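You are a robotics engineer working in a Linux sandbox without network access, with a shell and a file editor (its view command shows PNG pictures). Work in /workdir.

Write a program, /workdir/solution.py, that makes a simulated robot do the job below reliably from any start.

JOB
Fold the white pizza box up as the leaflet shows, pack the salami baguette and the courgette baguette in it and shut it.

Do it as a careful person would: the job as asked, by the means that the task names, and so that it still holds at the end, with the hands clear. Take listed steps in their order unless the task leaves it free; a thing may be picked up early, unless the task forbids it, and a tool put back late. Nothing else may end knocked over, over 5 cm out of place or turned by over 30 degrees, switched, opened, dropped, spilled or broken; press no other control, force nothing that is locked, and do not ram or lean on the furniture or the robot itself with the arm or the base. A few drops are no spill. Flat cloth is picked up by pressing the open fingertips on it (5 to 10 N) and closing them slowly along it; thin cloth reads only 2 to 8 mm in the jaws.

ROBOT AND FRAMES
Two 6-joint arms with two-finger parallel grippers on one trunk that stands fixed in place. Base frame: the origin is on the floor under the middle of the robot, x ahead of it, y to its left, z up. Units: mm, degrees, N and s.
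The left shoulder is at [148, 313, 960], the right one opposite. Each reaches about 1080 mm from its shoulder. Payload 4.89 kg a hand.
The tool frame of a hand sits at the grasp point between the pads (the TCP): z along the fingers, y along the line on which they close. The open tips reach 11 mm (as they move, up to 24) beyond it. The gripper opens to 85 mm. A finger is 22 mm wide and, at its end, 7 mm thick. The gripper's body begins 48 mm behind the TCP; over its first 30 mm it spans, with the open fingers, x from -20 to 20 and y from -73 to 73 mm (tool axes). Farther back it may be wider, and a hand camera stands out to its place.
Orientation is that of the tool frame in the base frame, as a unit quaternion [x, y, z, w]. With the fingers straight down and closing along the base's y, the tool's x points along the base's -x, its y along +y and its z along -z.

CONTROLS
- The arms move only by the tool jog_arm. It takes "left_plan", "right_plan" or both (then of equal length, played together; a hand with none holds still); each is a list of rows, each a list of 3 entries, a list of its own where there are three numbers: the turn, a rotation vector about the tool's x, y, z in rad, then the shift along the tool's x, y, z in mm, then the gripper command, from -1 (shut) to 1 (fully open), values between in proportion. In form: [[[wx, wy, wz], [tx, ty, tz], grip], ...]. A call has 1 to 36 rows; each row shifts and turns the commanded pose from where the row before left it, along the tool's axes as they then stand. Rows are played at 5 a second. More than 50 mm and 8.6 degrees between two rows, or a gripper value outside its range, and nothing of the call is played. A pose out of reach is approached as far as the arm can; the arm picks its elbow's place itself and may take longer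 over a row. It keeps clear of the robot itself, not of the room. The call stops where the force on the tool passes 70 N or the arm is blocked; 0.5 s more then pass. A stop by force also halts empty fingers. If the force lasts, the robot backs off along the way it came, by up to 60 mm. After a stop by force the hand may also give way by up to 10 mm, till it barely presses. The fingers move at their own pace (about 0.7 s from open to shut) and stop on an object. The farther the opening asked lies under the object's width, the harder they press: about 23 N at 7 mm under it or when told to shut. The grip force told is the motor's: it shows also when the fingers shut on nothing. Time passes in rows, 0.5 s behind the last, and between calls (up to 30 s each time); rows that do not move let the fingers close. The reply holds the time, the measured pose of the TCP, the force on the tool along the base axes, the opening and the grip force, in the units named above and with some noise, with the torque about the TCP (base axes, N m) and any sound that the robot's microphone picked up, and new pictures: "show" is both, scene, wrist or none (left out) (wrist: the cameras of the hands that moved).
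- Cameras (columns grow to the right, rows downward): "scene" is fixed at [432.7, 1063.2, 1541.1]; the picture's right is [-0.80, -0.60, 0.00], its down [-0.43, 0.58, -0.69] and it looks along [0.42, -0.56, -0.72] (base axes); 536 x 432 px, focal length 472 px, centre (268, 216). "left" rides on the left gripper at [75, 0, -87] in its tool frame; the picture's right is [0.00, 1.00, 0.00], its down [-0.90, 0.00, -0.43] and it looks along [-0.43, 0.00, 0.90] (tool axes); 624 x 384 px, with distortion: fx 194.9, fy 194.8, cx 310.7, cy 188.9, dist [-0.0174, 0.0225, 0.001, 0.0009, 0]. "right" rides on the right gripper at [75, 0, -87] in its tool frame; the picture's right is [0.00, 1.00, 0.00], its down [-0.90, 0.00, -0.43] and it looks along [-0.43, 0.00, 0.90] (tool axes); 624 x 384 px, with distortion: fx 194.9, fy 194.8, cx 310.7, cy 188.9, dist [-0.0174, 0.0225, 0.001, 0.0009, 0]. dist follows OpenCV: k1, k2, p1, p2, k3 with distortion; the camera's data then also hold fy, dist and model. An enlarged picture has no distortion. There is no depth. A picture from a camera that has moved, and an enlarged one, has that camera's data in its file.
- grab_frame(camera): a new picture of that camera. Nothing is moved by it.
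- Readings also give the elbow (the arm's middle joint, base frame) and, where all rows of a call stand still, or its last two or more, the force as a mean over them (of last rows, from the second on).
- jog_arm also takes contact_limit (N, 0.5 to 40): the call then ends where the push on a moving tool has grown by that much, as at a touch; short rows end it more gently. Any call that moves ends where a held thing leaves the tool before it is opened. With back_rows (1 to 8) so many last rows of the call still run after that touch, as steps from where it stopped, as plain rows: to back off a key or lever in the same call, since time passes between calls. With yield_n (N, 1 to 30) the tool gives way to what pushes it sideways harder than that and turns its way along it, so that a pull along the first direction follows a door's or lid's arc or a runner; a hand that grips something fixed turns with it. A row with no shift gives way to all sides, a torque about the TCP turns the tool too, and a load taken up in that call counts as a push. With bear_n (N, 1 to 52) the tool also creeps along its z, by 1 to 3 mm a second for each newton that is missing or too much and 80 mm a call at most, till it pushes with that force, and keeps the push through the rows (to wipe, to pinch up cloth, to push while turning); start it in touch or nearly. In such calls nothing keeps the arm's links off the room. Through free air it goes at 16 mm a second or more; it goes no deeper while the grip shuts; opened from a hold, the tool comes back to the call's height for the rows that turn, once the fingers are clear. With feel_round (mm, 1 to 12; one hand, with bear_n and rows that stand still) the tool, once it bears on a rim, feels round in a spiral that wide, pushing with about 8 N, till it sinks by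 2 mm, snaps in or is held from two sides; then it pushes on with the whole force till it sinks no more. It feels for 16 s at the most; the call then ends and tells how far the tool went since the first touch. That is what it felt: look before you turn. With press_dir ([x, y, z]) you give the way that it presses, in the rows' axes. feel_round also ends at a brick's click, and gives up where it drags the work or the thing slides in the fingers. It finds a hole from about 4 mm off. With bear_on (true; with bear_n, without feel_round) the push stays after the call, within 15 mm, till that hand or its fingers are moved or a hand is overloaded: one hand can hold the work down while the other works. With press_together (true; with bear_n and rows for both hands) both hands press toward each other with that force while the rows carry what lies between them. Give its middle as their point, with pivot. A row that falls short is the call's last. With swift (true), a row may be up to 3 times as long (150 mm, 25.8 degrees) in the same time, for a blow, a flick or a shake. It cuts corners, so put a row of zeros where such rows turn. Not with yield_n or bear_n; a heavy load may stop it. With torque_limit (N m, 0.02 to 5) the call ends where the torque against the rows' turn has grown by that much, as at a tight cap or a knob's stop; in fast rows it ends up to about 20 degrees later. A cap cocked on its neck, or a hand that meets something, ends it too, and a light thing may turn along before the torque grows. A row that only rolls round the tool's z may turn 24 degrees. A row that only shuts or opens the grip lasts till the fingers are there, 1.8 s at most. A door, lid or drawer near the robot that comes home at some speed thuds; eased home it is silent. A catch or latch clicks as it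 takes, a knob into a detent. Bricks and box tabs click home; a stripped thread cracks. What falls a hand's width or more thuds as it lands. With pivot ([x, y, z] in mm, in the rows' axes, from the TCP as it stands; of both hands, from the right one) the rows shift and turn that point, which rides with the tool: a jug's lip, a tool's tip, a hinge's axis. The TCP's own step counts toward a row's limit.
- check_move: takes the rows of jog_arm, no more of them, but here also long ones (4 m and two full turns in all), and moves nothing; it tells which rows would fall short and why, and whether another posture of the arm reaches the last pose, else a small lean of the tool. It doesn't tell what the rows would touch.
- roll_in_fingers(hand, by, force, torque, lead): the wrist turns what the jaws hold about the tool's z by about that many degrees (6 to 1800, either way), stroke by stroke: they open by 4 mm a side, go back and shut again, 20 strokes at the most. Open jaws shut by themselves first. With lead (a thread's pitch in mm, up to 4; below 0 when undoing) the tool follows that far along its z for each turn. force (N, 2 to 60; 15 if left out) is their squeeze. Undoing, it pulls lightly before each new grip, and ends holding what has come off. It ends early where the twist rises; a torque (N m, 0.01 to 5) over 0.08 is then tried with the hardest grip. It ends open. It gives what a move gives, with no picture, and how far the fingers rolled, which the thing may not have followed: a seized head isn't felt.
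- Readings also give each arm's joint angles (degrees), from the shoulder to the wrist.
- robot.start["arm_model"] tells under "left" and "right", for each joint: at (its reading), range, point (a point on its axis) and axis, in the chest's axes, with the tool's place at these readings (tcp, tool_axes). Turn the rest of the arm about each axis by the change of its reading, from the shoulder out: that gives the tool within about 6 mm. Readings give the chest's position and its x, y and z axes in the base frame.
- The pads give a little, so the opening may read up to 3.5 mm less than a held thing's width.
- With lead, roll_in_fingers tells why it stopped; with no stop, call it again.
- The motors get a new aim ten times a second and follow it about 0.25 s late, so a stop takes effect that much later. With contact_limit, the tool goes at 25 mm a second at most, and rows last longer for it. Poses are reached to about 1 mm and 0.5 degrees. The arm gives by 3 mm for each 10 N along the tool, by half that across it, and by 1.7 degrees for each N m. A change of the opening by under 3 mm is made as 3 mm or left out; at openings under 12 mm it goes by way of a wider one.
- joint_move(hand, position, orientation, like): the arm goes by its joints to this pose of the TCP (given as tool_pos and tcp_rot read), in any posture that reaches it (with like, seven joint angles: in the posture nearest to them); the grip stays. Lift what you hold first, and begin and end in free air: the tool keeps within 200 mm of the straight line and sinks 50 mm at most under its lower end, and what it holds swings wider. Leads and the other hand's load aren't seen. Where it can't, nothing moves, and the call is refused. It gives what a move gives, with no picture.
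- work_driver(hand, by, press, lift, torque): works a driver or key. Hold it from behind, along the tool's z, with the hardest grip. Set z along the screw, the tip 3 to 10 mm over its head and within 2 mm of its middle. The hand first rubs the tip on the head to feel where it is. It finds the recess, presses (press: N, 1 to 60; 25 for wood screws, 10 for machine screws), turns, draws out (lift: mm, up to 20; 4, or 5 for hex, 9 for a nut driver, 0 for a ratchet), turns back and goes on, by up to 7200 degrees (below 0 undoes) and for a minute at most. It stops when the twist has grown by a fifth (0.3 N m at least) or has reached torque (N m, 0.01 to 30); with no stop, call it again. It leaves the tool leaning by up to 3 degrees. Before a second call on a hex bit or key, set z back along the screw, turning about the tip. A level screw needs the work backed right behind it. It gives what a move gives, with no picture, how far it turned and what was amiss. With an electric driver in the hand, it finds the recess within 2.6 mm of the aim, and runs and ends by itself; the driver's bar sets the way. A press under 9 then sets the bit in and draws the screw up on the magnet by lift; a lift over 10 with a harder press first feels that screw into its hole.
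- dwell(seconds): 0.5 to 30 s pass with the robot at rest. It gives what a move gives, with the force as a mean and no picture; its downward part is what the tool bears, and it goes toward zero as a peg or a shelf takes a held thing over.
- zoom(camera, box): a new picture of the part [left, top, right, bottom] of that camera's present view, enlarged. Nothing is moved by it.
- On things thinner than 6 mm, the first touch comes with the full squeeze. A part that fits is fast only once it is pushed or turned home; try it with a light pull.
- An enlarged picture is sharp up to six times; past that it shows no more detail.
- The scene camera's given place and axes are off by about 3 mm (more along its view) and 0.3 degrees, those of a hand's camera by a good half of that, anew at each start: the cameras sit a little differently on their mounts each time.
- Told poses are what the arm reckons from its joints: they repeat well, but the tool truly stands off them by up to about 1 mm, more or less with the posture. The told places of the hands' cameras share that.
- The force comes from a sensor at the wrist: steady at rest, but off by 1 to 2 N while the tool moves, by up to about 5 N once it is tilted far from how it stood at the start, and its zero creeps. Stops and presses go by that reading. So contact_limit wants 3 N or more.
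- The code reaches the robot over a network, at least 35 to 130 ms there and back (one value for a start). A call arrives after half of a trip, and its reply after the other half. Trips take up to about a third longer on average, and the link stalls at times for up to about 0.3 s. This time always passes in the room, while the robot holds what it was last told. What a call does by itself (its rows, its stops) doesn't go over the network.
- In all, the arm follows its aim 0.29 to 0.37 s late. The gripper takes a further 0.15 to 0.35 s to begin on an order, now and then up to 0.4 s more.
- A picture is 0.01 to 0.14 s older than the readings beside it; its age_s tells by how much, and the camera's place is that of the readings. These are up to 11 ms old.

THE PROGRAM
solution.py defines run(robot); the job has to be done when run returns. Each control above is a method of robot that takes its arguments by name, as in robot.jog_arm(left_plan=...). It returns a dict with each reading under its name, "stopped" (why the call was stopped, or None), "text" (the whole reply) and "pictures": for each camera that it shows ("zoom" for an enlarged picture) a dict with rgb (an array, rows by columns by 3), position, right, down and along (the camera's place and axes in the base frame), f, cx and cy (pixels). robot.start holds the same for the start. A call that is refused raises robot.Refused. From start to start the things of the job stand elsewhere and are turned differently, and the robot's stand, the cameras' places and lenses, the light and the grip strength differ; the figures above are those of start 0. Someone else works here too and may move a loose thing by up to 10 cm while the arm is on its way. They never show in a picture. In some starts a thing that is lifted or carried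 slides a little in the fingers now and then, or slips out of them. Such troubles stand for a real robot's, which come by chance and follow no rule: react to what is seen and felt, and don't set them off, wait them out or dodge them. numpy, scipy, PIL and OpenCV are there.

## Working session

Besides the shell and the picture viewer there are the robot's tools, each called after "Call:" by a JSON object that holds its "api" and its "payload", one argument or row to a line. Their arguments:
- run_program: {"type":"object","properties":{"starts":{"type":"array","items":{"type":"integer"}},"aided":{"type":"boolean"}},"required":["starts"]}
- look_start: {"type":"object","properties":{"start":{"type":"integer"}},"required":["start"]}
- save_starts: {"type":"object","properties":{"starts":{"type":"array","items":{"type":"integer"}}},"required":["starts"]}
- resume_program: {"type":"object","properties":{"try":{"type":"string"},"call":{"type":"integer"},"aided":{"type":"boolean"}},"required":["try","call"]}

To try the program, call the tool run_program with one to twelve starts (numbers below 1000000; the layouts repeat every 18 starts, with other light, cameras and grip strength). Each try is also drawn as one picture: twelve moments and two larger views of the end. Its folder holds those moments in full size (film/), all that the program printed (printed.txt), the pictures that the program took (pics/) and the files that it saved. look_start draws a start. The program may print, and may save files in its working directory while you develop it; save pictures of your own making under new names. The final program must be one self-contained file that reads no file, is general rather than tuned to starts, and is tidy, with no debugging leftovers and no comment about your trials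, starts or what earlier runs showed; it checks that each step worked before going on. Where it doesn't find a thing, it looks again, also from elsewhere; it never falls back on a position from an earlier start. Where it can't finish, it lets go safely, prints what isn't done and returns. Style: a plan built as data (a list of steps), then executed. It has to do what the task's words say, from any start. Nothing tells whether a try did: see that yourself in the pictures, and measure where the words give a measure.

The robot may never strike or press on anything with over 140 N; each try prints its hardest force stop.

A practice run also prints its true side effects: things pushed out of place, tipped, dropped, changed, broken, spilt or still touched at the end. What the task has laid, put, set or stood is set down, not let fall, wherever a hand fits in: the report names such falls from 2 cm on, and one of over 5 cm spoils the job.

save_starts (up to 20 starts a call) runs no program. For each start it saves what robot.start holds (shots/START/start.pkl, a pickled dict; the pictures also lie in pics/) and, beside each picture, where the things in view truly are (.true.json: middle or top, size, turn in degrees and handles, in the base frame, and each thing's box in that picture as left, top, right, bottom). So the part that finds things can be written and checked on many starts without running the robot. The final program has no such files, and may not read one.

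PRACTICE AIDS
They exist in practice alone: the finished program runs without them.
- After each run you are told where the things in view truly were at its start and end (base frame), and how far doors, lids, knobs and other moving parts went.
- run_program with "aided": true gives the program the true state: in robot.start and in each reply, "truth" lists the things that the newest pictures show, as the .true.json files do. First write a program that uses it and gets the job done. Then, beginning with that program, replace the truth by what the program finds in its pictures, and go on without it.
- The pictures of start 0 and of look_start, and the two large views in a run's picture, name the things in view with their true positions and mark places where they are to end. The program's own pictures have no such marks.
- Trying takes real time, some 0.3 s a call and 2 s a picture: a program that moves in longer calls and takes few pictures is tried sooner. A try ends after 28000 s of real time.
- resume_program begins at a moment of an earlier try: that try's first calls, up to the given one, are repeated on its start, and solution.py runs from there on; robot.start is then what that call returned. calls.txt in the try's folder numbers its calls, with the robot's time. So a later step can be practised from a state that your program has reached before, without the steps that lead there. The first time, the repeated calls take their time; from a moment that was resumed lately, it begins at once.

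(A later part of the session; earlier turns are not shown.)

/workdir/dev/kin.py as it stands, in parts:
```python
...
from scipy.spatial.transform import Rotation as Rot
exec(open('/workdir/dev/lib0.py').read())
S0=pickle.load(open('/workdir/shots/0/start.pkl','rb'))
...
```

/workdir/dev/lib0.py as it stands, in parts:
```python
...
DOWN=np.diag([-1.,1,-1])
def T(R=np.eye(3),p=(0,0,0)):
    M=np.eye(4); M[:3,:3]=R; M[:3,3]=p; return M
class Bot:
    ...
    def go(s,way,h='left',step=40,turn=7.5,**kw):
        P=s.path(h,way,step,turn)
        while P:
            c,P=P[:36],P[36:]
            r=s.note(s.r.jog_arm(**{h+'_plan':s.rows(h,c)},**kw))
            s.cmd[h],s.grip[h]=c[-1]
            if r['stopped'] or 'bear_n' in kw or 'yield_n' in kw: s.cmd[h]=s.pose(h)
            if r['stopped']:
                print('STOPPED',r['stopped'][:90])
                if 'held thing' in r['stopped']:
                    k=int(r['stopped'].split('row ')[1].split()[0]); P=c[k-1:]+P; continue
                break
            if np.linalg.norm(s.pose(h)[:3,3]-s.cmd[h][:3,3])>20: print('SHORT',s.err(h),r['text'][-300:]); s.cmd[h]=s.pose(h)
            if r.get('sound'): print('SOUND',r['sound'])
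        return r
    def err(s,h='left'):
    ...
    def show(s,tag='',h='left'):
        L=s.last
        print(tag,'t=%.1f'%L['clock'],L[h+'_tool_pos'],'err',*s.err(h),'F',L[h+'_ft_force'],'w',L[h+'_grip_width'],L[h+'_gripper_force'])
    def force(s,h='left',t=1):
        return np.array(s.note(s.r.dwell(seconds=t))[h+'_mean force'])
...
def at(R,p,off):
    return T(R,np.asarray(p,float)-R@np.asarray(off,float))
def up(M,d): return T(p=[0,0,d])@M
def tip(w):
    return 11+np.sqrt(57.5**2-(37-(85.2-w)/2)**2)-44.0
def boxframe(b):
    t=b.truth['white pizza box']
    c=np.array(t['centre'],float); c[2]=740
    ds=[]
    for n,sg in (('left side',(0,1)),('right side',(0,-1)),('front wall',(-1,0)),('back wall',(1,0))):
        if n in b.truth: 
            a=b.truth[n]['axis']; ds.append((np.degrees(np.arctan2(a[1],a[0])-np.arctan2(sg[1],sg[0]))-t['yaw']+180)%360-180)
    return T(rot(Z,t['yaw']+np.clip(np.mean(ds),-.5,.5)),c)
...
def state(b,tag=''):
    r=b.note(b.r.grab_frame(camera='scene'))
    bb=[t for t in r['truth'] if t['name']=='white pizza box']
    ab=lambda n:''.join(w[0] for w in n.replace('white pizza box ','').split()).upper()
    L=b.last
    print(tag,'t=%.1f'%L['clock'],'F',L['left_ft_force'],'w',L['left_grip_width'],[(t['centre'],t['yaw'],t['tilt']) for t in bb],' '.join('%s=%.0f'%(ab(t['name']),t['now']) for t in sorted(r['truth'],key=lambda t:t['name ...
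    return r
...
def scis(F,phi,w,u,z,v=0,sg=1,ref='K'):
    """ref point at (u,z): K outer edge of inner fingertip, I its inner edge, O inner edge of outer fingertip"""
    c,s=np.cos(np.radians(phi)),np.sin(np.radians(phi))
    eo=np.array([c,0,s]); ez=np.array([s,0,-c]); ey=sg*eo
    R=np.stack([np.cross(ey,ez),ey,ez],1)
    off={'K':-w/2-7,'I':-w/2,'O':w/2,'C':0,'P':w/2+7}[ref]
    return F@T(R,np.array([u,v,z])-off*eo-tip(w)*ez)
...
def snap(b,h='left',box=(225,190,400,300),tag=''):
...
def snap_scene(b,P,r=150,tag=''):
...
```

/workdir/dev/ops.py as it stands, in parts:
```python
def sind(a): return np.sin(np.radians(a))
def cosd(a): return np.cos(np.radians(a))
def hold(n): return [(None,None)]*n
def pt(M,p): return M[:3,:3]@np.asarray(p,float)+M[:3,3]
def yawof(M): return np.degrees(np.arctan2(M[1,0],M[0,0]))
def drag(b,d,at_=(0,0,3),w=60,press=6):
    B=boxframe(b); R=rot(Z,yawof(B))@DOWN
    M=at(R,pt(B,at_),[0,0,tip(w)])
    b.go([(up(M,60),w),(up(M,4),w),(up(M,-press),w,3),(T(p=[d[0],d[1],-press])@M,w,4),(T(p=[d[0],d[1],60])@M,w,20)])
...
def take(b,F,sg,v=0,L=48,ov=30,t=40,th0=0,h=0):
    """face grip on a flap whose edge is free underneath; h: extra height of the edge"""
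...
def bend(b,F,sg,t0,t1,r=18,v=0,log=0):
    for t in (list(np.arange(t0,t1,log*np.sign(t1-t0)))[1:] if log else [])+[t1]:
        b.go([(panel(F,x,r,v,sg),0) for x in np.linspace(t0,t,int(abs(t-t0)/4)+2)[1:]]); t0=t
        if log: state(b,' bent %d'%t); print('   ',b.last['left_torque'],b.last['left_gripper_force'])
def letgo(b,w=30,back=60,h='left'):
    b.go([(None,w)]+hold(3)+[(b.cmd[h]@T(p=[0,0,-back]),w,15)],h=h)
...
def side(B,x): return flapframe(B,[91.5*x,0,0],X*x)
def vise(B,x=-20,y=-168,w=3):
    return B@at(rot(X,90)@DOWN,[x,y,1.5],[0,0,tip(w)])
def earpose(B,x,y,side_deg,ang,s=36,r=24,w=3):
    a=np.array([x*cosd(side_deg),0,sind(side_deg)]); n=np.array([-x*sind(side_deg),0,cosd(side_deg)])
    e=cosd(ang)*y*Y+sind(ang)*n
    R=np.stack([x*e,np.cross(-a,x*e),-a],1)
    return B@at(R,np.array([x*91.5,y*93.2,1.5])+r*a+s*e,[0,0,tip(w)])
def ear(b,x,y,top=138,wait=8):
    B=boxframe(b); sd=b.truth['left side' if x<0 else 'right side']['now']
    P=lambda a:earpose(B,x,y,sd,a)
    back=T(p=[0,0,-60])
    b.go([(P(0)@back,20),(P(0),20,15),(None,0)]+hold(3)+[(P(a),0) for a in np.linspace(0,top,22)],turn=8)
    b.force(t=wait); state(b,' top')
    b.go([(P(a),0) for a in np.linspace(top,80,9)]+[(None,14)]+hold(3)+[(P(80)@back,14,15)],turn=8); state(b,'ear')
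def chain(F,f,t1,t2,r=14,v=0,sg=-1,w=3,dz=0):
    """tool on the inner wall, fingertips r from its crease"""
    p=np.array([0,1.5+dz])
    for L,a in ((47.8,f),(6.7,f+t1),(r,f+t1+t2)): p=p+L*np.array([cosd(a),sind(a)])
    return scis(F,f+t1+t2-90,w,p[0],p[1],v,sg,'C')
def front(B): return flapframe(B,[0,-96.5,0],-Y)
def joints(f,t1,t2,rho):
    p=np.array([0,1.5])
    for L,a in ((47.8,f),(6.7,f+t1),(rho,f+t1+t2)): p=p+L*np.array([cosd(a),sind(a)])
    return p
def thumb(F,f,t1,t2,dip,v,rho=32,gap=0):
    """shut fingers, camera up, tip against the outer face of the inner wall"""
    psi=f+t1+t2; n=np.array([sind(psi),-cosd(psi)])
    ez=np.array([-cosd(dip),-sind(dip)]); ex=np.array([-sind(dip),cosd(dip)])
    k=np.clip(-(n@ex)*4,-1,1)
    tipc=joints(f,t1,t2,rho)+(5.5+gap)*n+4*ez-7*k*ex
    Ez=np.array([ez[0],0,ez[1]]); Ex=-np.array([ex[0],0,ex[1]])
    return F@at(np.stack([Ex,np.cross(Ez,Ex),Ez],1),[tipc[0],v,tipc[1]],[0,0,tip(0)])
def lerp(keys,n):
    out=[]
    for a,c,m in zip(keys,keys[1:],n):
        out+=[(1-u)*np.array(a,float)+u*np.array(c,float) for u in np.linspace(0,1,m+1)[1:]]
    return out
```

Call:
{"api": "resume_program", "payload": {
  "try": "019_start15",
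  "call": 126,
  "aided": true
}}

```text
start 15: the program ran to its end; ended at 409 s after 26 calls; force stops 0; side effects: snack box inner is still touched; picture: runs/022_start15/film.png
truly, at the start (base frame, mm): white pizza box middle [757.0, 511.0, 741.0], turned -10.0 degrees; salami baguette middle [891.0, 214.0, 763.0], turned 115.0 degrees; white pizza box inside top [757.0, 513.0, 743.0], turned -10.0 degrees; courgette baguette middle [804.0, 182.0, 763.0], turned 107.0 degrees; white pizza box left side middle [643.0, 531.0, 741.0], turned to 0.0 degrees (shut 90.0, open 0.0); white pizza box left front ear middle [622.0, 411.0, 741.0], turned to -0.0 degrees (shut 90.0, open 0.0); white pizza box left back ear middle [664.0, 650.0, 741.0], turned to 0.0 degrees (shut 90.0, open 0.0); white pizza box front wall middle [736.0, 392.0, 741.0], turned to -0.0 degrees (shut 90.0, open 0.0); white pizza box back wall middle [778.0, 630.0, 741.0], turned to -0.0 degrees (shut 90.0, open 0.0); white pizza box wall top middle [731.0, 365.0, 741.0], turned to -0.0 degrees (shut 90.0, open 0.0); white pizza box left lid wing middle [694.0, 766.0, 741.0], turned to 0.0 degrees (shut 90.0, open 0.0); white pizza box inner wall middle [727.0, 339.0, 741.0], turned to 0.0 degrees (shut 90.0, open 0.0); white pizza box lid middle [798.0, 744.0, 741.0], turned to 0.0 degrees (shut 90.0, open 0.0)
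truly, at the end (base frame, mm): white pizza box middle [661.0, 526.0, 741.0], turned -30.0 degrees; salami baguette middle [891.0, 214.0, 763.0], turned 115.0 degrees; white pizza box inside top [662.0, 527.0, 743.0], turned -30.0 degrees; courgette baguette middle [804.0, 182.0, 763.0], turned 107.0 degrees; white pizza box wall top middle [617.0, 450.0, 791.0], turned to 62.0 degrees (shut 90.0, open 0.0); white pizza box inner wall middle [630.0, 473.0, 796.0], turned to 12.4 degrees (shut 90.0, open 0.0); white pizza box front wall middle [614.0, 445.0, 766.0], turned to 96.1 degrees (shut 90.0, open 0.0); white pizza box right front ear middle [688.0, 424.0, 770.0], turned to 130.3 degrees (shut 90.0, open 0.0); white pizza box right side middle [745.0, 477.0, 765.0], turned to 77.9 degrees (shut 90.0, open 0.0); white pizza box left front ear middle [559.0, 500.0, 770.0], turned to 130.1 degrees (shut 90.0, open 0.0); white pizza box left side middle [578.0, 575.0, 765.0], turned to 78.0 degrees (shut 90.0, open 0.0); white pizza box right back ear middle [771.0, 574.0, 771.0], turned to 81.8 degrees (shut 90.0, open 0.0); white pizza box left back ear middle [650.0, 646.0, 770.0], turned to 81.1 degrees (shut 90.0, open 0.0); white pizza box back wall middle [723.0, 630.0, 741.0], turned to 0.0 degrees (shut 90.0, open 0.0); serving board middle [848.0, 198.0, 746.0], turned 110.0 degrees; white pizza box lid middle [781.0, 730.0, 742.0], turned to -0.0 degrees (shut 90.0, open 0.0)
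truly, parts that move: white pizza box left side turns from 90 (shut) to 0 (open) degrees: 0 at the start, 0 to 78 on the way, 78 at the end; white pizza box left front ear turns from 90 (shut) to 0 (open) degrees: -0 at the start, -0 to 130.1 on the way, 130.1 at the end; white pizza box left back ear turns from 90 (shut) to 0 (open) degrees: 0 at the start, 0 to 81.1 on the way, 81.1 at the end; white pizza box front wall turns from 90 (shut) to 0 (open) degrees: -0 at the start, -0 to 97.4 on the way, 96.1 at the end; white pizza box back wall turns from 90 (shut) to 0 (open) degrees: -0 at the start, -0.3 to -0 on the way, 0 at the end; white pizza box wall top turns from 90 (shut) to 0 (open) degrees: -0 at the start, -0.5 to 62 on the way, 62 at the end; white pizza box left lid wing turns from 90 (shut) to 0 (open) degrees: 0 at the start, 0 to 1.1 on the way, 1.1 at the end; white pizza box inner wall turns from 90 (shut) to 0 (open) degrees: 0 at the start, -1.2 to 13.9 on the way, 12.4 at the end
start t=371.7 F [0.4, 0.8, -0.2] w 14.0 [([660.0, 525.0, 742.0], -30.0, 0)] FW=1 LBE=81 LFE=80 LLW=1 LS=77 RBE=82 RFE=81 RS=81
press t=375.1 [683.6, 535.0, 765.2] err [0.6, 0.2, 5.5] [-0.1, -0.1, -0.3] F [-3.2, 0.4, 13.3] w 40.5 1.8
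under t=381.3 [509.9, 376.8, 723.5] err [-0.4, -0.2, 0.5] [-0.0, -0.1, 0.1] F [-3.3, -1.0, -0.2] w 0.0 31.0
(45, 5, 5, 0) t=384.5 F [-2.3, 0.6, 13.2] w 40.5 [([661.0, 525.0, 741.0], -30.0, 0)] FW=45 IW=5 LBE=81 LFE=80 LS=77 RBE=82 RFE=81 RS=81 WT=6
 t=384.5 [522.9, 398.6, 796.6] err [-0.2, -0.4, 0.1] [-0.1, -0.0, 0.2] F [-3.3, -2.2, -2.3] w 0.0 29.0
(92, 5, 5, 10) t=388.2 F [-1.9, 0.5, 13.1] w 40.5 [([661.0, 525.0, 741.0], -30.0, 0)] FW=90 IW=5 LBE=81 LFE=91 LS=76 RBE=82 RFE=91 RS=79 WT=6
 t=388.2 [555.0, 455.0, 833.7] err [-0.9, -0.4, 0.9] [-0.2, -0.3, -0.1] F [-4.3, -2.1, 0.0] w 0.0 29.0
(92, 40, 12, 20) t=390.7 F [1.3, 1.2, 12.2] w 40.7 [([661.0, 526.0, 741.0], -30.0, 0)] FW=97 IW=12 LBE=81 LFE=122 LS=74 RBE=82 RFE=134 RS=77 WT=24
 t=390.7 [569.4, 478.7, 834.4] err [-0.7, -1.1, 3.4] [-0.1, -0.2, -0.1] F [-4.1, -4.6, 1.2] w 0.0 28.7
(91, 78, 14, 28) t=393.2 F [1.7, 1.3, 11.9] w 40.7 [([661.0, 526.0, 741.0], -30.0, 0)] FW=97 IW=14 LBE=81 LFE=125 LS=75 RBE=82 RFE=130 RS=76 WT=53
 t=393.2 [576.2, 490.6, 821.0] err [-0.4, -0.3, 10.9] [-0.0, -1.4, -0.1] F [-3.6, -1.4, 12.4] w 0.0 29.4
left off t=401.5 F [0.3, 0.4, -1.1] w 40.0 [([661.0, 526.0, 742.0], -30.0, 0)] FW=97 IW=13 LBE=81 LFE=128 LS=77 RBE=82 RFE=128 RS=76 WT=58
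every row is in reach
handover t=404.8 [647.7, 433.0, 813.0] err [0.3, -0.6, 4.5] [-0.5, 0.1, -0.3] F [-1.9, 0.1, 8.6] w 50.4 2.1
handover t=404.8 F [-1.9, 0.1, 8.6] w 50.4 [([661.0, 526.0, 741.0], -30.0, 0)] FW=97 IW=13 LBE=81 LFE=129 LS=77 RBE=82 RFE=130 RS=77 WT=60
right off t=408.6 F [-2.1, 0.4, 8.2] w 50.4 [([661.0, 526.0, 741.0], -30.0, 0)] FW=96 IW=12 LBE=81 LFE=130 LS=78 RBE=82 RFE=130 RS=78 WT=62
dict_keys(['stopped', 'text', 'clock', 'left_tool_pos', 'left_tcp_rot', 'left_ft_force', 'left_torque', 'left_grip_width', 'left_gripper_force', 'left_joint angles', 'left_elbow', 'right_tool_pos', 'right_tcp_rot', 'right_ft_force', 'right_torque', 'right_grip_width', 'right_gripper_force', 'right_joint angles', 'right_elbow', 'chest position', 'chest axes', 'taken', 'truth', 'pictures', 'arm_model', "left joints allow a turn about the tool's z of", "right joints allow a turn about the tool's z of", 'left_mean force', 'right_mean force', 'right hand out of reach, approached as far as the arm can'])
```

View /workdir/runs/022_start15/shots.png

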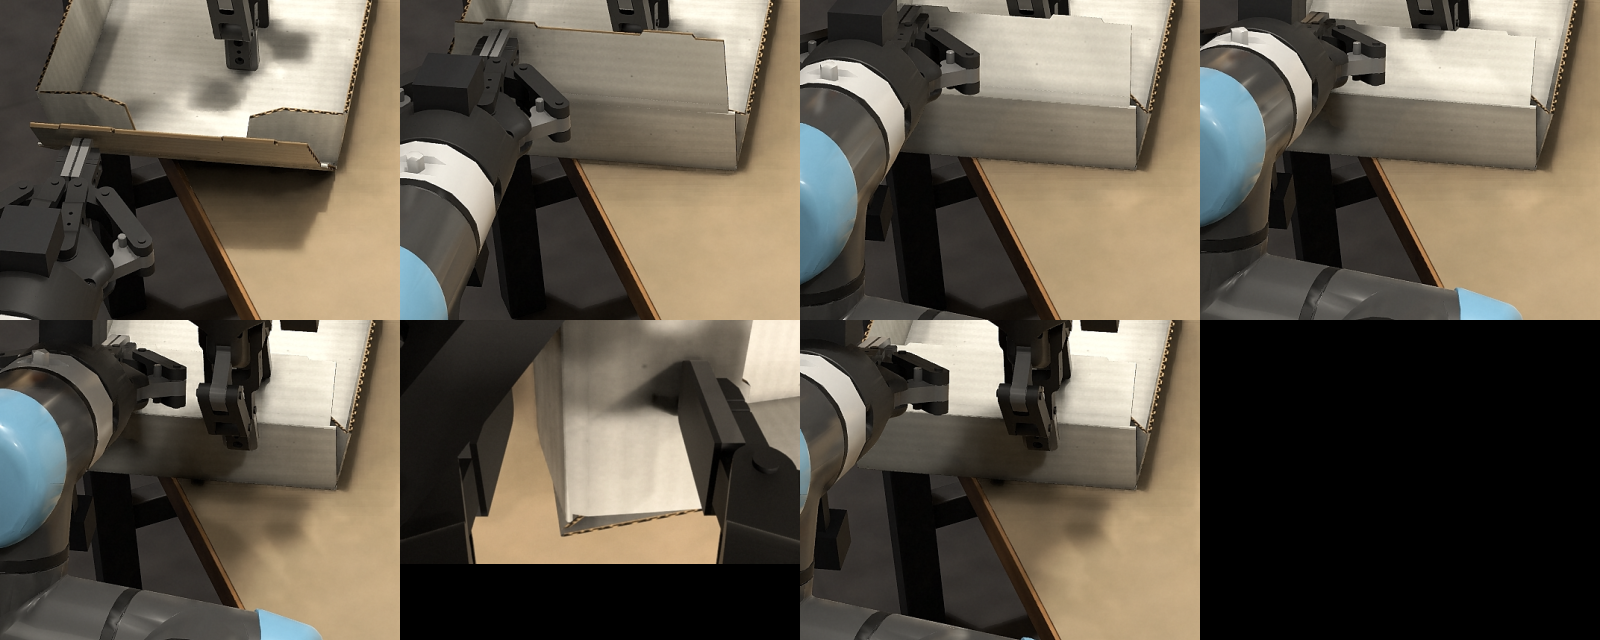

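```bash
cd /workdir; cat >> dev/ops.py <<'E'
def flatten(b,F,sg,t0,t1,wait,v=0,r=37,w=60):
    def P(t,gap=0):
        if t<90: u,z=48*cosd(t)+1.5,1.5+r*sind(t)
        else: u,z=r*cosd(t)+1.5*sind(t),1.5+r*sind(t)-1.5*cosd(t)
        return scis(F,0,w,u+gap,z,v,sg,'O')
    b.go([(up(P(t0,6),60),w),(P(t0,6),w,15)]+[(P(t),w) for t in np.linspace(t0,t1,22)])
    b.force(t=wait); state(b,' top')
    b.go([(P(t),w) for t in np.linspace(t1,90,10)]+[(P(90,10),w),(up(P(90,10),60),w,15)]); state(b,'flattened')
def roll_front(b,B):
    F=front(B); V=b.cmd['right']
    R=B[:3,:3]@DOWN
    P=at(R,pt(B,[15,20,3]),[0,0,tip(40)])
    b.go([(up(b.cmd['left'],40),40),(up(P,90),40),(up(P,4),40),(up(P,-6),40,3)]); b.show('press')
    v=-55
    S=thumb(F,0,0,0,0,v,gap=6)
    b.go([(None,30)]+hold(3)+[(V@T(p=[0,0,-60]),30,15),(S@T(p=[0,0,-60]),0),(S,0,15)],h='right')
    K=[(0,0,0,0),(45,5,5,0),(90,5,5,10),(90,40,12,20),(90,76,14,26)]
    for a,c,n in zip(K,K[1:],(12,12,6,6)):
        b.go([(thumb(F,*k,v),0) for k in lerp([a,c],[n])],h='right'); state(b,str(c)); b.show('','right')
    snap_scene(b,F[:3,3],130)
    b.go([(up(P,100),40,20)])
    w=50; v=35
    M=scis(F,-12,w,-38,55,v,-1,'I')
    b.go([(up(M,50),w),(M,w,10),(up(M,-4),w,3)]); b.show('handover'); state(b,'handover')
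    b.go([(up(b.cmd['right'],10)@T(p=[0,0,-10]),0,5),(up(b.cmd['right'],10)@T(p=[0,0,-150]),0,20)],h='right'); state(b,'right off'); snap_scene(b,F[:3,3],130)
E
python3 - <<'E'
s=open('/workdir/dev/lib0.py').read()
s=s.replace("            if r.get('sound'): print('SOUND',r['sound'])\n","""            for k in r:
                if 'sound' in k or 'reach' in k or 'heard' in k: print('NOTE',k,r[k])
""")
open('/workdir/dev/lib0.py','w').write(s)
E
cat > dev/e16.py <<'E'
def run(robot):
    b=Bot(robot); state(b,'start')
    V=vise(boxframe(b))
    b.go([(V,30),(V,0)]+hold(4),h='right')
    for x,n,sg in ((1,'right side',-1),(-1,'left side',1)):
        flatten(b,side(boxframe(b),x),sg,b.truth[n]['now'],158,15,v=-30*x)
    snap_scene(b,boxframe(b)[:3,3],200)
    for x,y in ((1,-1),(1,1),(-1,1),(-1,-1)): ear(b,x,y,wait=3)
    roll_front(b,boxframe(b))
E
cat dev/lib0.py dev/ops.py dev/e16.py > solution.py
```

```text
(no output)
```

Call:
{"api": "resume_program", "payload": {
  "try": "018_start15",
  "call": 101,
  "aided": true
}}

```text
start 15: the program ran to its end; ended at 435 s after 54 calls; force stops 0; side effects: snack box inner is still touched; picture: runs/023_start15/film.png
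truly, at the start (base frame, mm): white pizza box middle [757.0, 511.0, 741.0], turned -10.0 degrees; salami baguette middle [891.0, 214.0, 763.0], turned 115.0 degrees; white pizza box inside top [757.0, 513.0, 743.0], turned -10.0 degrees; courgette baguette middle [804.0, 182.0, 763.0], turned 107.0 degrees; white pizza box left side middle [643.0, 531.0, 741.0], turned to 0.0 degrees (shut 90.0, open 0.0); white pizza box left front ear middle [622.0, 411.0, 741.0], turned to -0.0 degrees (shut 90.0, open 0.0); white pizza box left back ear middle [664.0, 650.0, 741.0], turned to 0.0 degrees (shut 90.0, open 0.0); white pizza box front wall middle [736.0, 392.0, 741.0], turned to -0.0 degrees (shut 90.0, open 0.0); white pizza box back wall middle [778.0, 630.0, 741.0], turned to -0.0 degrees (shut 90.0, open 0.0); white pizza box wall top middle [731.0, 365.0, 741.0], turned to -0.0 degrees (shut 90.0, open 0.0); white pizza box left lid wing middle [694.0, 766.0, 741.0], turned to 0.0 degrees (shut 90.0, open 0.0); white pizza box inner wall middle [727.0, 339.0, 741.0], turned to 0.0 degrees (shut 90.0, open 0.0); white pizza box lid middle [798.0, 744.0, 741.0], turned to 0.0 degrees (shut 90.0, open 0.0)
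truly, at the end (base frame, mm): white pizza box middle [665.0, 523.0, 741.0], turned -32.0 degrees; salami baguette middle [891.0, 214.0, 763.0], turned 115.0 degrees; white pizza box inside top [666.0, 525.0, 743.0], turned -32.0 degrees; courgette baguette middle [804.0, 182.0, 763.0], turned 107.0 degrees; white pizza box wall top middle [619.0, 449.0, 790.0], turned to 66.3 degrees (shut 90.0, open 0.0); white pizza box inner wall middle [633.0, 471.0, 794.0], turned to 10.9 degrees (shut 90.0, open 0.0); white pizza box front wall middle [615.0, 444.0, 766.0], turned to 96.6 degrees (shut 90.0, open 0.0); white pizza box right front ear middle [692.0, 422.0, 769.0], turned to 137.8 degrees (shut 90.0, open 0.0); white pizza box right side middle [746.0, 473.0, 765.0], turned to 79.3 degrees (shut 90.0, open 0.0); white pizza box left front ear middle [508.0, 478.0, 759.0], turned to -15.7 degrees (shut 90.0, open 0.0); white pizza box left side middle [577.0, 577.0, 763.0], turned to 62.7 degrees (shut 90.0, open 0.0); white pizza box right back ear middle [776.0, 570.0, 770.0], turned to 79.1 degrees (shut 90.0, open 0.0); white pizza box left back ear middle [649.0, 649.0, 775.0], turned to 78.7 degrees (shut 90.0, open 0.0); white pizza box back wall middle [728.0, 626.0, 741.0], turned to -0.0 degrees (shut 90.0, open 0.0); serving board middle [848.0, 198.0, 746.0], turned 110.0 degrees; white pizza box lid middle [789.0, 724.0, 742.0], turned to 0.0 degrees (shut 90.0, open 0.0)
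truly, parts that move: white pizza box left side turns from 90 (shut) to 0 (open) degrees: 0 at the start, 0 to 147.9 on the way, 62.7 at the end; white pizza box left front ear turns from 90 (shut) to 0 (open) degrees: -0 at the start, -27.8 to -0 on the way, -15.7 at the end; white pizza box left back ear turns from 90 (shut) to 0 (open) degrees: 0 at the start, -27.8 to 137.8 on the way, 78.7 at the end; white pizza box front wall turns from 90 (shut) to 0 (open) degrees: -0 at the start, -0 to 96.9 on the way, 96.6 at the end; white pizza box back wall turns from 90 (shut) to 0 (open) degrees: -0 at the start, -0.3 to 0.2 on the way, -0 at the end; white pizza box wall top turns from 90 (shut) to 0 (open) degrees: -0 at the start, -0.4 to 66.3 on the way, 66.3 at the end; white pizza box left lid wing turns from 90 (shut) to 0 (open) degrees: 0 at the start, 0 to 1.4 on the way, 1.4 at the end; white pizza box inner wall turns from 90 (shut) to 0 (open) degrees: 0 at the start, -0.7 to 12.1 on the way, 10.9 at the end
2.0, -0.9] w 2.8 [([662.0, 524.0, 742.0], -31.0, 0)] LBE=-13 LFE=-13 LS=88 RBE=-11 RFE=137 RS=88
ear t=345.9 F [0.1, 0.9, -0.6] w 14.0 [([661.0, 525.0, 742.0], -30.0, 0)] FW=1 LBE=-13 LFE=-13 LS=88 RBE=-11 RFE=79 RS=88
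 top t=360.8 F [1.5, 1.9, -0.3] w 2.8 [([660.0, 525.0, 742.0], -30.0, 0)] LBE=-13 LFE=-13 LS=88 RBE=138 RFE=79 RS=88
ear t=365.5 F [0.0, 0.4, -0.5] w 14.0 [([661.0, 525.0, 742.0], -30.0, 0)] LBE=-13 LFE=-13 LS=88 RBE=79 RFE=79 RS=88
 top t=380.4 F [1.7, 4.0, -0.4] w 2.8 [([661.0, 524.0, 742.0], -30.0, 0)] LBE=138 LFE=-13 LLW=1 LS=88 RBE=79 RFE=79 RS=88
ear t=385.2 F [0.1, 0.9, -0.5] w 14.0 [([661.0, 525.0, 742.0], -30.0, 0)] LBE=79 LFE=-13 LLW=1 LS=88 RBE=79 RFE=79 RS=88
STOPPED stopped in row 28 (left hand): the held thing left the tool; the commanded pose is now the
 top t=400.0 F [0.6, 0.5, -0.2] w 0.0 [([664.0, 523.0, 742.0], -32.0, 0)] LBE=79 LFE=-8 LLW=1 LS=88 RBE=79 RFE=78 RS=88
ear t=404.9 F [0.4, 0.9, -1.3] w 14.0 [([664.0, 523.0, 742.0], -32.0, 0)] LBE=79 LFE=-8 LS=88 RBE=79 RFE=78 RS=88
press t=408.3 [688.0, 532.4, 765.3] err [0.8, 0.2, 5.6] [-0.3, -0.0, 0.1] F [-3.0, 0.4, 11.7] w 40.5 2.1
(45, 5, 5, 0) t=418.1 F [-2.3, 0.3, 11.6] w 40.5 [([664.0, 523.0, 741.0], -32.0, 0)] FW=44 IW=6 LBE=79 LFE=-19 LS=81 RBE=79 RFE=81 RS=84 WT=8
 t=418.1 [524.4, 400.4, 796.4] err [0.1, 0.2, -0.1] [0.5, 0.2, 0.2] F [-3.8, -1.5, -2.9] w 0.0 29.1
(90, 5, 5, 10) t=421.5 F [0.1, 0.6, 13.5] w 40.7 [([665.0, 523.0, 741.0], -32.0, 0)] FW=88 IW=6 LBE=79 LFE=-18 LS=67 RBE=79 RFE=89 RS=82 WT=7
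 t=421.5 [556.8, 452.6, 832.8] err [0.1, -0.5, 0.8] [0.3, 0.1, 0.2] F [-3.7, -2.8, -1.2] w 0.0 28.9
(90, 40, 12, 20) t=423.6 F [0.3, 1.3, 13.0] w 40.7 [([665.0, 523.0, 741.0], -32.0, 0)] FW=96 IW=12 LBE=79 LFE=-15 LS=63 RBE=79 RFE=144 RS=80 WT=24
 t=423.6 [571.5, 476.4, 834.0] err [-0.2, -1.2, 2.0] [0.2, 0.0, 0.1] F [-4.9, -3.9, 1.3] w 0.0 29.0
(90, 76, 14, 26) t=425.8 F [0.5, 1.1, 12.6] w 40.7 [([665.0, 523.0, 741.0], -32.0, 0)] FW=97 IW=12 LBE=79 LFE=-16 LS=63 RBE=79 RFE=136 RS=78 WT=64
 t=425.8 [579.3, 489.1, 815.3] err [0.4, -0.3, 3.7] [0.2, -0.6, -0.2] F [-2.3, -0.4, 5.9] w 0.0 28.6
handover t=431.0 [648.1, 429.4, 810.3] err [-0.1, -0.8, 3.8] [-0.7, -0.0, 0.2] F [-1.4, 0.3, 6.8] w 50.4 1.5
handover t=431.0 F [-1.4, 0.3, 6.8] w 50.4 [([665.0, 523.0, 741.0], -32.0, 0)] FW=97 IW=11 LBE=79 LFE=-16 LS=63 RBE=79 RFE=137 RS=79 WT=65
right off t=434.2 F [-1.3, 0.1, 6.3] w 50.4 [([665.0, 523.0, 741.0], -32.0, 0)] FW=97 IW=11 LBE=79 LFE=-16 LS=63 RBE=79 RFE=138 RS=79 WT=66
```

```bash
cd /workdir; cat > dev/e17.py <<'E'
def run(robot):
    b=Bot(robot)
    B=boxframe(b); y=yawof(B); v=-60 if y>0 else 60
    F=side(B,-1); e=pt(F,[48,v,0])
    drag(b,[595-48-e[0],10])
    F=side(boxframe(b),-1); sg=1
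    take(b,F,sg,v)
    bend(b,F,sg,40,136,v=v); b.force(t=20); state(b,'top'); print(b.last['left_gripper_force'])
    bend(b,F,sg,136,82,v=v)
    letgo(b); state(b,'released')
E
cat dev/lib0.py dev/ops.py dev/e17.py > solution.py
```

```text
(no output)
```

Call:
{"api": "run_program", "payload": {
  "starts": [2,3,13,24],
  "aided": true
}}

```text
start 2: the program ran to its end; ended at 50 s after 12 calls; force stops 0; side effects: none; picture: runs/024_start2/film.png
truly, at the start (base frame, mm): white pizza box middle [761.0, 485.0, 741.0], turned -28.0 degrees; salami baguette middle [758.0, 124.0, 763.0], turned -46.0 degrees; white pizza box inside top [762.0, 486.0, 743.0], turned -28.0 degrees; courgette baguette middle [829.0, 182.0, 763.0], turned -54.0 degrees; white pizza box left front ear middle [602.0, 431.0, 741.0], turned to -0.0 degrees (shut 90.0, open 0.0); red plug middle [756.0, -58.0, 747.0], turned -81.0 degrees; white pizza box left side middle [659.0, 539.0, 741.0], turned to 0.0 degrees (shut 90.0, open 0.0); white pizza box inner wall middle [679.0, 330.0, 741.0], turned to 0.0 degrees (shut 90.0, open 0.0); white pizza box wall top middle [692.0, 354.0, 741.0], turned to -0.0 degrees (shut 90.0, open 0.0); white pizza box front wall middle [704.0, 378.0, 741.0], turned to -0.0 degrees (shut 90.0, open 0.0); serving board middle [793.0, 152.0, 746.0], turned -51.0 degrees; yellow plug middle [758.0, -198.0, 747.0], turned -81.0 degrees; white pizza box left back ear middle [716.0, 645.0, 741.0], turned to 0.0 degrees (shut 90.0, open 0.0); white pizza box right front ear middle [806.0, 322.0, 741.0], turned to -0.0 degrees (shut 90.0, open 0.0)
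truly, at the end (base frame, mm): white pizza box middle [704.0, 499.0, 742.0], turned -30.0 degrees; salami baguette middle [758.0, 124.0, 763.0], turned -46.0 degrees; white pizza box inside top [705.0, 500.0, 743.0], turned -30.0 degrees; courgette baguette middle [829.0, 182.0, 763.0], turned -54.0 degrees; white pizza box left side middle [621.0, 546.0, 765.0], turned to 81.1 degrees (shut 90.0, open 0.0); white pizza box left front ear middle [560.0, 440.0, 765.0], turned to -1.3 degrees (shut 90.0, open 0.0); white pizza box front wall middle [644.0, 394.0, 742.0], turned to 0.1 degrees (shut 90.0, open 0.0); white pizza box wall top middle [630.0, 370.0, 742.0], turned to -0.0 degrees (shut 90.0, open 0.0); white pizza box inner wall middle [617.0, 347.0, 742.0], turned to -0.0 degrees (shut 90.0, open 0.0); white pizza box left back ear middle [681.0, 651.0, 765.0], turned to -1.2 degrees (shut 90.0, open 0.0); white pizza box back wall middle [764.0, 603.0, 742.0], turned to -0.1 degrees (shut 90.0, open 0.0); white pizza box right front ear middle [743.0, 335.0, 742.0], turned to 0.2 degrees (shut 90.0, open 0.0); white pizza box right side middle [804.0, 441.0, 742.0], turned to 1.2 degrees (shut 90.0, open 0.0); white pizza box right back ear middle [864.0, 546.0, 742.0], turned to 0.0 degrees (shut 90.0, open 0.0); white pizza box left lid wing middle [731.0, 759.0, 742.0], turned to 0.2 degrees (shut 90.0, open 0.0); white pizza box lid middle [821.0, 704.0, 741.0], turned to 0.1 degrees (shut 90.0, open 0.0)
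truly, parts that move: white pizza box left front ear turns from 90 (shut) to 0 (open) degrees: -0 at the start, -2.6 to -0 on the way, -1.3 at the end; white pizza box left side turns from 90 (shut) to 0 (open) degrees: 0 at the start, 0 to 136.3 on the way, 81.1 at the end; white pizza box inner wall turns from 90 (shut) to 0 (open) degrees: 0 at the start, 0 to 0 on the way, -0 at the end; white pizza box wall top turns from 90 (shut) to 0 (open) degrees: -0 at the start, -0 to -0 on the way, -0 at the end; white pizza box front wall turns from 90 (shut) to 0 (open) degrees: -0 at the start, -0 to 0.2 on the way, 0.1 at the end; white pizza box left back ear turns from 90 (shut) to 0 (open) degrees: 0 at the start, -2.7 to 0 on the way, -1.2 at the end; white pizza box right front ear turns from 90 (shut) to 0 (open) degrees: -0 at the start, -0 to 0.2 on the way, 0.2 at the end; white pizza box right side turns from 90 (shut) to 0 (open) degrees: 0 at the start, 0 to 1.3 on the way, 1.2 at the end
gripped t=15.7 F [0.6, -1.0, 6.9] w 3.2 [([709.0, 495.0, 741.0], -30.0, 0)] LS=37 RS=1
top t=42.5 F [1.9, -1.5, 9.5] w 2.9 [([700.0, 499.0, 742.0], -30.0, 0)] LBE=-3 LFE=-3 LS=136 RS=1
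28.2
released t=49.5 F [-0.1, 0.0, -0.7] w 30.1 [([704.0, 499.0, 742.0], -30.0, 0)] LBE=-1 LFE=-1 LS=81 RS=1

start 3: the program ran to its end; ended at 53 s after 13 calls; force stops 0; side effects: none; picture: runs/024_start3/film.png
truly, at the start (base frame, mm): white pizza box middle [795.0, 499.0, 741.0], turned 18.0 degrees; salami baguette middle [748.0, 189.0, 763.0], turned 172.0 degrees; white pizza box inside top [795.0, 501.0, 743.0], turned 18.0 degrees; courgette baguette middle [728.0, 99.0, 763.0], turned 164.0 degrees; red plug middle [756.0, -58.0, 747.0], turned -81.0 degrees; serving board middle [738.0, 145.0, 746.0], turned 167.0 degrees; white pizza box left back ear middle [648.0, 577.0, 741.0], turned to 0.0 degrees (shut 90.0, open 0.0); white pizza box left side middle [686.0, 463.0, 741.0], turned to 0.0 degrees (shut 90.0, open 0.0); yellow plug middle [758.0, -198.0, 747.0], turned -81.0 degrees; white pizza box left lid wing middle [619.0, 693.0, 741.0], turned to 0.0 degrees (shut 90.0, open 0.0); white pizza box back wall middle [757.0, 614.0, 741.0], turned to -0.0 degrees (shut 90.0, open 0.0); white pizza box left front ear middle [724.0, 347.0, 741.0], turned to -0.0 degrees (shut 90.0, open 0.0); white pizza box lid middle [721.0, 723.0, 741.0], turned to 0.0 degrees (shut 90.0, open 0.0); white pizza box front wall middle [833.0, 385.0, 741.0], turned to -0.0 degrees (shut 90.0, open 0.0)
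truly, at the end (base frame, mm): white pizza box middle [716.0, 497.0, 742.0], turned 17.0 degrees; salami baguette middle [748.0, 189.0, 763.0], turned 172.0 degrees; white pizza box inside top [716.0, 499.0, 743.0], turned 17.0 degrees; courgette baguette middle [728.0, 99.0, 763.0], turned 164.0 degrees; white pizza box left side middle [625.0, 470.0, 765.0], turned to 80.7 degrees (shut 90.0, open 0.0); white pizza box left back ear middle [590.0, 585.0, 765.0], turned to -1.4 degrees (shut 90.0, open 0.0); white pizza box back wall middle [682.0, 613.0, 741.0], turned to -0.0 degrees (shut 90.0, open 0.0); white pizza box left front ear middle [660.0, 352.0, 765.0], turned to -1.4 degrees (shut 90.0, open 0.0); white pizza box left lid wing middle [546.0, 696.0, 742.0], turned to 0.0 degrees (shut 90.0, open 0.0); white pizza box lid middle [648.0, 724.0, 741.0], turned to 0.0 degrees (shut 90.0, open 0.0); white pizza box front wall middle [751.0, 382.0, 742.0], turned to 0.0 degrees (shut 90.0, open 0.0); white pizza box right side middle [827.0, 531.0, 742.0], turned to 1.1 degrees (shut 90.0, open 0.0); white pizza box right back ear middle [792.0, 646.0, 742.0], turned to 0.0 degrees (shut 90.0, open 0.0); white pizza box wall top middle [759.0, 356.0, 742.0], turned to -0.0 degrees (shut 90.0, open 0.0); white pizza box inner wall middle [767.0, 330.0, 742.0], turned to -0.0 degrees (shut 90.0, open 0.0); white pizza box right lid wing middle [749.0, 757.0, 742.0], turned to 0.1 degrees (shut 90.0, open 0.0)
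truly, parts that move: white pizza box left back ear turns from 90 (shut) to 0 (open) degrees: 0 at the start, -1.6 to 0 on the way, -1.4 at the end; white pizza box left side turns from 90 (shut) to 0 (open) degrees: 0 at the start, 0 to 135.5 on the way, 80.7 at the end; white pizza box left lid wing turns from 90 (shut) to 0 (open) degrees: 0 at the start, 0 to 0 on the way, 0 at the end; white pizza box back wall turns from 90 (shut) to 0 (open) degrees: -0 at the start, -0 to -0 on the way, -0 at the end; white pizza box left front ear turns from 90 (shut) to 0 (open) degrees: -0 at the start, -1.5 to -0 on the way, -1.4 at the end; white pizza box lid turns from 90 (shut) to 0 (open) degrees: 0 at the start, 0 to 0 on the way, 0 at the end; white pizza box front wall turns from 90 (shut) to 0 (open) degrees: -0 at the start, -0 to -0 on the way, 0 at the end; white pizza box right side turns from 90 (shut) to 0 (open) degrees: 0 at the start, 0 to 1.3 on the way, 1.1 at the end
STOPPED stopped in row 36 (left hand): the held thing left the tool; the commanded pose is now the
gripped t=19.1 F [-0.6, 1.3, 0.2] w 3.2 [([718.0, 498.0, 741.0], 17.0, 0)] LS=38 RS=1
top t=45.7 F [-0.1, 0.9, 2.5] w 3.2 [([713.0, 497.0, 741.0], 17.0, 0)] LBE=-2 LFE=-2 LS=136 RS=1
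20.2
released t=52.4 F [-0.2, 0.1, -0.3] w 29.9 [([716.0, 497.0, 742.0], 17.0, 0)] LBE=-1 LFE=-1 LS=81 RS=1

start 13: the program ran to its end; ended at 56 s after 13 calls; force stops 0; side effects: none; picture: runs/024_start13/film.png
truly, at the start (base frame, mm): white pizza box middle [853.0, 483.0, 741.0], turned -3.0 degrees; salami baguette middle [819.0, 124.0, 763.0], turned 58.0 degrees; white pizza box inside top [853.0, 485.0, 743.0], turned -3.0 degrees; courgette baguette middle [746.0, 179.0, 763.0], turned 50.0 degrees; red plug middle [756.0, -58.0, 747.0], turned -81.0 degrees; yellow plug middle [758.0, -198.0, 747.0], turned -81.0 degrees; serving board middle [783.0, 151.0, 746.0], turned 53.0 degrees; white pizza box left side middle [738.0, 490.0, 741.0], turned to 0.0 degrees (shut 90.0, open 0.0); white pizza box left back ear middle [744.0, 610.0, 741.0], turned to 0.0 degrees (shut 90.0, open 0.0)
truly, at the end (base frame, mm): white pizza box middle [707.0, 493.0, 742.0], turned -9.0 degrees; salami baguette middle [819.0, 124.0, 763.0], turned 58.0 degrees; white pizza box inside top [707.0, 495.0, 743.0], turned -9.0 degrees; courgette baguette middle [746.0, 179.0, 763.0], turned 50.0 degrees; white pizza box left side middle [612.0, 508.0, 765.0], turned to 81.0 degrees (shut 90.0, open 0.0); white pizza box left front ear middle [594.0, 387.0, 765.0], turned to -1.3 degrees (shut 90.0, open 0.0); white pizza box front wall middle [689.0, 374.0, 742.0], turned to 0.2 degrees (shut 90.0, open 0.0); white pizza box wall top middle [685.0, 347.0, 742.0], turned to -0.0 degrees (shut 90.0, open 0.0); white pizza box inner wall middle [681.0, 320.0, 742.0], turned to -0.0 degrees (shut 90.0, open 0.0); white pizza box left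 back ear middle [630.0, 626.0, 765.0], turned to -1.3 degrees (shut 90.0, open 0.0); white pizza box back wall middle [725.0, 613.0, 741.0], turned to -0.0 degrees (shut 90.0, open 0.0); white pizza box right side middle [821.0, 476.0, 742.0], turned to 1.2 degrees (shut 90.0, open 0.0); white pizza box right front ear middle [803.0, 355.0, 742.0], turned to 0.3 degrees (shut 90.0, open 0.0); red plug middle [756.0, -58.0, 747.0], turned -81.0 degrees; white pizza box right back ear middle [839.0, 595.0, 742.0], turned to 0.0 degrees (shut 90.0, open 0.0); white pizza box left lid wing middle [638.0, 746.0, 742.0], turned to 0.0 degrees (shut 90.0, open 0.0)
truly, parts that move: white pizza box left side turns from 90 (shut) to 0 (open) degrees: 0 at the start, 0 to 136 on the way, 81 at the end; white pizza box left back ear turns from 90 (shut) to 0 (open) degrees: 0 at the start, -2.3 to 0 on the way, -1.3 at the end; white pizza box front wall turns from 90 (shut) to 0 (open) degrees: 0 at the start, 0 to 0.4 on the way, 0.2 at the end; white pizza box right side turns from 90 (shut) to 0 (open) degrees: 0 at the start, 0 to 1.2 on the way, 1.2 at the end; white pizza box back wall turns from 90 (shut) to 0 (open) degrees: -0 at the start, -0 to -0 on the way, -0 at the end; white pizza box wall top turns from 90 (shut) to 0 (open) degrees: -0 at the start, -0 to -0 on the way, -0 at the end; white pizza box left front ear turns from 90 (shut) to 0 (open) degrees: 0 at the start, -2.1 to 0 on the way, -1.3 at the end; white pizza box right front ear turns from 90 (shut) to 0 (open) degrees: 0 at the start, 0 to 0.3 on the way, 0.3 at the end
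STOPPED stopped in row 31 (left hand): the held thing left the tool; the commanded pose is now the
gripped t=22.6 F [3.4, -0.9, 6.2] w 3.1 [([710.0, 494.0, 741.0], -8.0, 0)] LS=38 RS=1
top t=49.2 F [0.1, -0.8, 9.5] w 2.7 [([702.0, 494.0, 741.0], -8.0, 0)] LBE=-2 LFE=-2 LS=136 RS=1
34.3
released t=56.0 F [0.0, -0.8, 0.8] w 30.0 [([707.0, 493.0, 742.0], -9.0, 0)] LBE=-1 LFE=-1 LS=81 RS=1

start 24: the program ran to its end; ended at 52 s after 14 calls; force stops 0; side effects: none; picture: runs/024_start24/film.png
truly, at the start (base frame, mm): white pizza box middle [780.0, 561.0, 741.0], turned 12.0 degrees; salami baguette middle [808.0, 129.0, 763.0], turned 37.0 degrees; white pizza box inside top [780.0, 562.0, 743.0], turned 12.0 degrees; courgette baguette middle [760.0, 207.0, 763.0], turned 29.0 degrees; white pizza box left side middle [667.0, 536.0, 741.0], turned to 0.0 degrees (shut 90.0, open 0.0); white pizza box left back ear middle [642.0, 654.0, 741.0], turned to 0.0 degrees (shut 90.0, open 0.0); white pizza box left front ear middle [693.0, 417.0, 741.0], turned to -0.0 degrees (shut 90.0, open 0.0); white pizza box left lid wing middle [627.0, 773.0, 741.0], turned to 0.0 degrees (shut 90.0, open 0.0); white pizza box back wall middle [755.0, 679.0, 741.0], turned to -0.0 degrees (shut 90.0, open 0.0); white pizza box front wall middle [806.0, 442.0, 741.0], turned to -0.0 degrees (shut 90.0, open 0.0); white pizza box wall top middle [811.0, 416.0, 741.0], turned to -0.0 degrees (shut 90.0, open 0.0); white pizza box inner wall middle [817.0, 389.0, 741.0], turned to 0.0 degrees (shut 90.0, open 0.0); white pizza box lid middle [731.0, 792.0, 741.0], turned to 0.0 degrees (shut 90.0, open 0.0)
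truly, at the end (base frame, mm): white pizza box middle [703.0, 568.0, 742.0], turned 10.0 degrees; salami baguette middle [808.0, 129.0, 763.0], turned 37.0 degrees; white pizza box inside top [703.0, 570.0, 743.0], turned 10.0 degrees; courgette baguette middle [760.0, 207.0, 763.0], turned 29.0 degrees; white pizza box left side middle [610.0, 551.0, 765.0], turned to 81.0 degrees (shut 90.0, open 0.0); white pizza box left back ear middle [588.0, 669.0, 765.0], turned to -1.3 degrees (shut 90.0, open 0.0); white pizza box back wall middle [682.0, 687.0, 741.0], turned to -0.0 degrees (shut 90.0, open 0.0); white pizza box left front ear middle [631.0, 431.0, 765.0], turned to -1.3 degrees (shut 90.0, open 0.0); white pizza box left lid wing middle [556.0, 785.0, 742.0], turned to 0.0 degrees (shut 90.0, open 0.0); white pizza box lid middle [661.0, 801.0, 741.0], turned to 0.0 degrees (shut 90.0, open 0.0); white pizza box front wall middle [725.0, 449.0, 742.0], turned to 0.0 degrees (shut 90.0, open 0.0); white pizza box right side middle [817.0, 589.0, 742.0], turned to 1.2 degrees (shut 90.0, open 0.0); white pizza box right back ear middle [795.0, 707.0, 742.0], turned to 0.0 degrees (shut 90.0, open 0.0); white pizza box wall top middle [730.0, 422.0, 742.0], turned to -0.0 degrees (shut 90.0, open 0.0); white pizza box inner wall middle [735.0, 396.0, 742.0], turned to -0.0 degrees (shut 90.0, open 0.0); white pizza box right lid wing middle [765.0, 823.0, 742.0], turned to 0.1 degrees (shut 90.0, open 0.0)
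truly, parts that move: white pizza box left side turns from 90 (shut) to 0 (open) degrees: 0 at the start, 0 to 136.1 on the way, 81 at the end; white pizza box left back ear turns from 90 (shut) to 0 (open) degrees: 0 at the start, -2.4 to 0 on the way, -1.3 at the end; white pizza box left front ear turns from 90 (shut) to 0 (open) degrees: -0 at the start, -2.3 to -0 on the way, -1.3 at the end; white pizza box left lid wing turns from 90 (shut) to 0 (open) degrees: 0 at the start, 0 to 0 on the way, 0 at the end; white pizza box back wall turns from 90 (shut) to 0 (open) degrees: -0 at the start, -0 to -0 on the way, -0 at the end; white pizza box front wall turns from 90 (shut) to 0 (open) degrees: -0 at the start, -0 to -0 on the way, 0 at the end; white pizza box wall top turns from 90 (shut) to 0 (open) degrees: -0 at the start, -0 to -0 on the way, -0 at the end; white pizza box inner wall turns from 90 (shut) to 0 (open) degrees: 0 at the start, 0 to 0 on the way, -0 at the end
STOPPED stopped in row 3 (left hand): the held thing left the tool; the commanded pose is now the 
gripped t=18.2 F [2.3, -3.2, 5.1] w 3.2 [([708.0, 569.0, 741.0], 11.0, 0)] LS=38 RS=1
top t=44.8 F [1.6, 2.4, 11.7] w 2.8 [([699.0, 568.0, 741.0], 11.0, 0)] LBE=-2 LFE=-2 LS=136 RS=1
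34.2
released t=51.7 F [0.6, -0.3, 0.2] w 30.0 [([703.0, 568.0, 742.0], 10.0, 0)] LBE=-1 LFE=-1 LS=81 RS=1
```

```bash
cd /workdir; head -6 runs/023_start15/printed.txt; python3 - <<'E'
s=open('/workdir/dev/ops.py').read()
a=s.index('def ear(b'); c=s.index('def chain(')
s=s[:a]+'''def ear(b,x,y,top=152,wait=10,a0=-13):
    B=boxframe(b); sd=88
    P=lambda a:earpose(B,x,y,sd,a,s=44,r=28)
    back=T(p=[0,0,-50])
    b.go([(P(a0)@back,26),(P(a0),26,15),(None,0)]+hold(3)+[(P(a),0) for a in np.linspace(a0,top,24)],turn=8)
    b.force(t=wait); state(b,' top')
    b.go([(P(a),0) for a in np.linspace(top,90,9)]+[(None,14)]+hold(3)+[(P(90)@back,14,15)],turn=8); state(b,'ear')
'''+s[c:]
s+='''
def tuck(b,B,v=35):
    F=front(B)
    def P(psi,rho=33):
        t1=min(psi-104,85); p=joints(90,t1,psi-90-t1,rho)+1.5*np.array([sind(psi),-cosd(psi)])
        phi=np.interp(psi,[180,225],[-12,0])
        w=np.interp(psi,[180,205],[10,0])+(1.5-p[0])/cosd(phi)
        return scis(F,phi,w,p[0],p[1],v,-1,'I'),w
    for a,c in ((182,205),(205,230),(230,255),(255,270)):
        b.go([P(x) for x in np.linspace(a,c,6)[1:]]+hold(2)); state(b,'tuck %d'%c); snap(b,box=(200,120,424,320),tag=str(c))
    b.go([(None,0)]+hold(3)); state(b,'shut'); b.show()
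    b.go([(up(b.cmd['left'],-2),0),(up(b.cmd['left'],-4),0),(up(b.cmd['left'],-6),0)]); state(b,'down'); b.show(); snap(b,box=(200,120,424,320))
    b.go([(None,40)]+hold(4)); state(b,'open'); snap(b,box=(200,120,424,320))
'''
open('/workdir/dev/ops.py','w').write(s)
E
cat > dev/e16.py <<'E'
def run(robot):
    b=Bot(robot); state(b,'start')
    for x,y in ((1,-1),(1,1),(-1,1),(-1,-1)): ear(b,x,y)
    B=boxframe(b)
    roll_front(b,B)
    tuck(b,B)
E
cat dev/lib0.py dev/ops.py dev/e16.py > solution.py; sed -n '102,118p' runs/023_start15/calls.txt
```

```text
start t=272.2 F [0.1, 0.5, -0.8] w 29.9 [([660.0, 525.0, 742.0], -30.0, 0)] LBE=-1 LFE=-1 LS=78 RBE=-1 RFE=-1 RS=81
 top t=297.4 F [2.3, -2.0, 10.7] w 60.7 [([659.0, 526.0, 741.0], -30.0, 0)] FW=1 IW=-1 LBE=-1 LFE=-1 LS=78 RBE=-25 RFE=-25 RS=146
flattened t=301.4 F [0.5, 0.7, -0.4] w 60.0 [([660.0, 525.0, 742.0], -30.0, 0)] FW=1 IW=-1 LBE=-1 LFE=-1 LS=78 RBE=-11 RFE=-11 RS=87
 top t=324.1 F [-3.1, 0.2, 11.7] w 60.7 [([662.0, 524.0, 742.0], -31.0, 0)] FW=1 LBE=-28 LFE=-28 LLW=1 LS=148 RBE=-11 RFE=-11 RS=87
flattened t=328.1 F [0.2, 0.2, -0.5] w 60.0 [([661.0, 525.0, 742.0], -30.0, 0)] FW=1 LBE=-13 LFE=-13 LLW=1 LS=88 RBE=-11 RFE=-11 RS=87
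 top t=341.1 F [-0.6, 2.0, -0.9] w 2.8 [([662.0, 524.0, 742.0], -31.0, 0)] LBE=-13 LFE=-13 LS=88 RBE=-11 RFE=137 RS=88
102 272.4 s grab_frame
103 275.4 s jog_arm
104 281.8 s jog_arm
105 297.4 s dwell
106 297.6 s grab_frame
107 301.4 s jog_arm
108 301.5 s grab_frame
109 308.4 s jog_arm
110 324.1 s dwell
111 324.2 s grab_frame
112 328.1 s jog_arm
113 328.2 s grab_frame
114 328.4 s grab_frame
115 328.6 s zoom
116 337.4 s jog_arm
117 341.1 s dwell
118 341.2 s grab_frame
```

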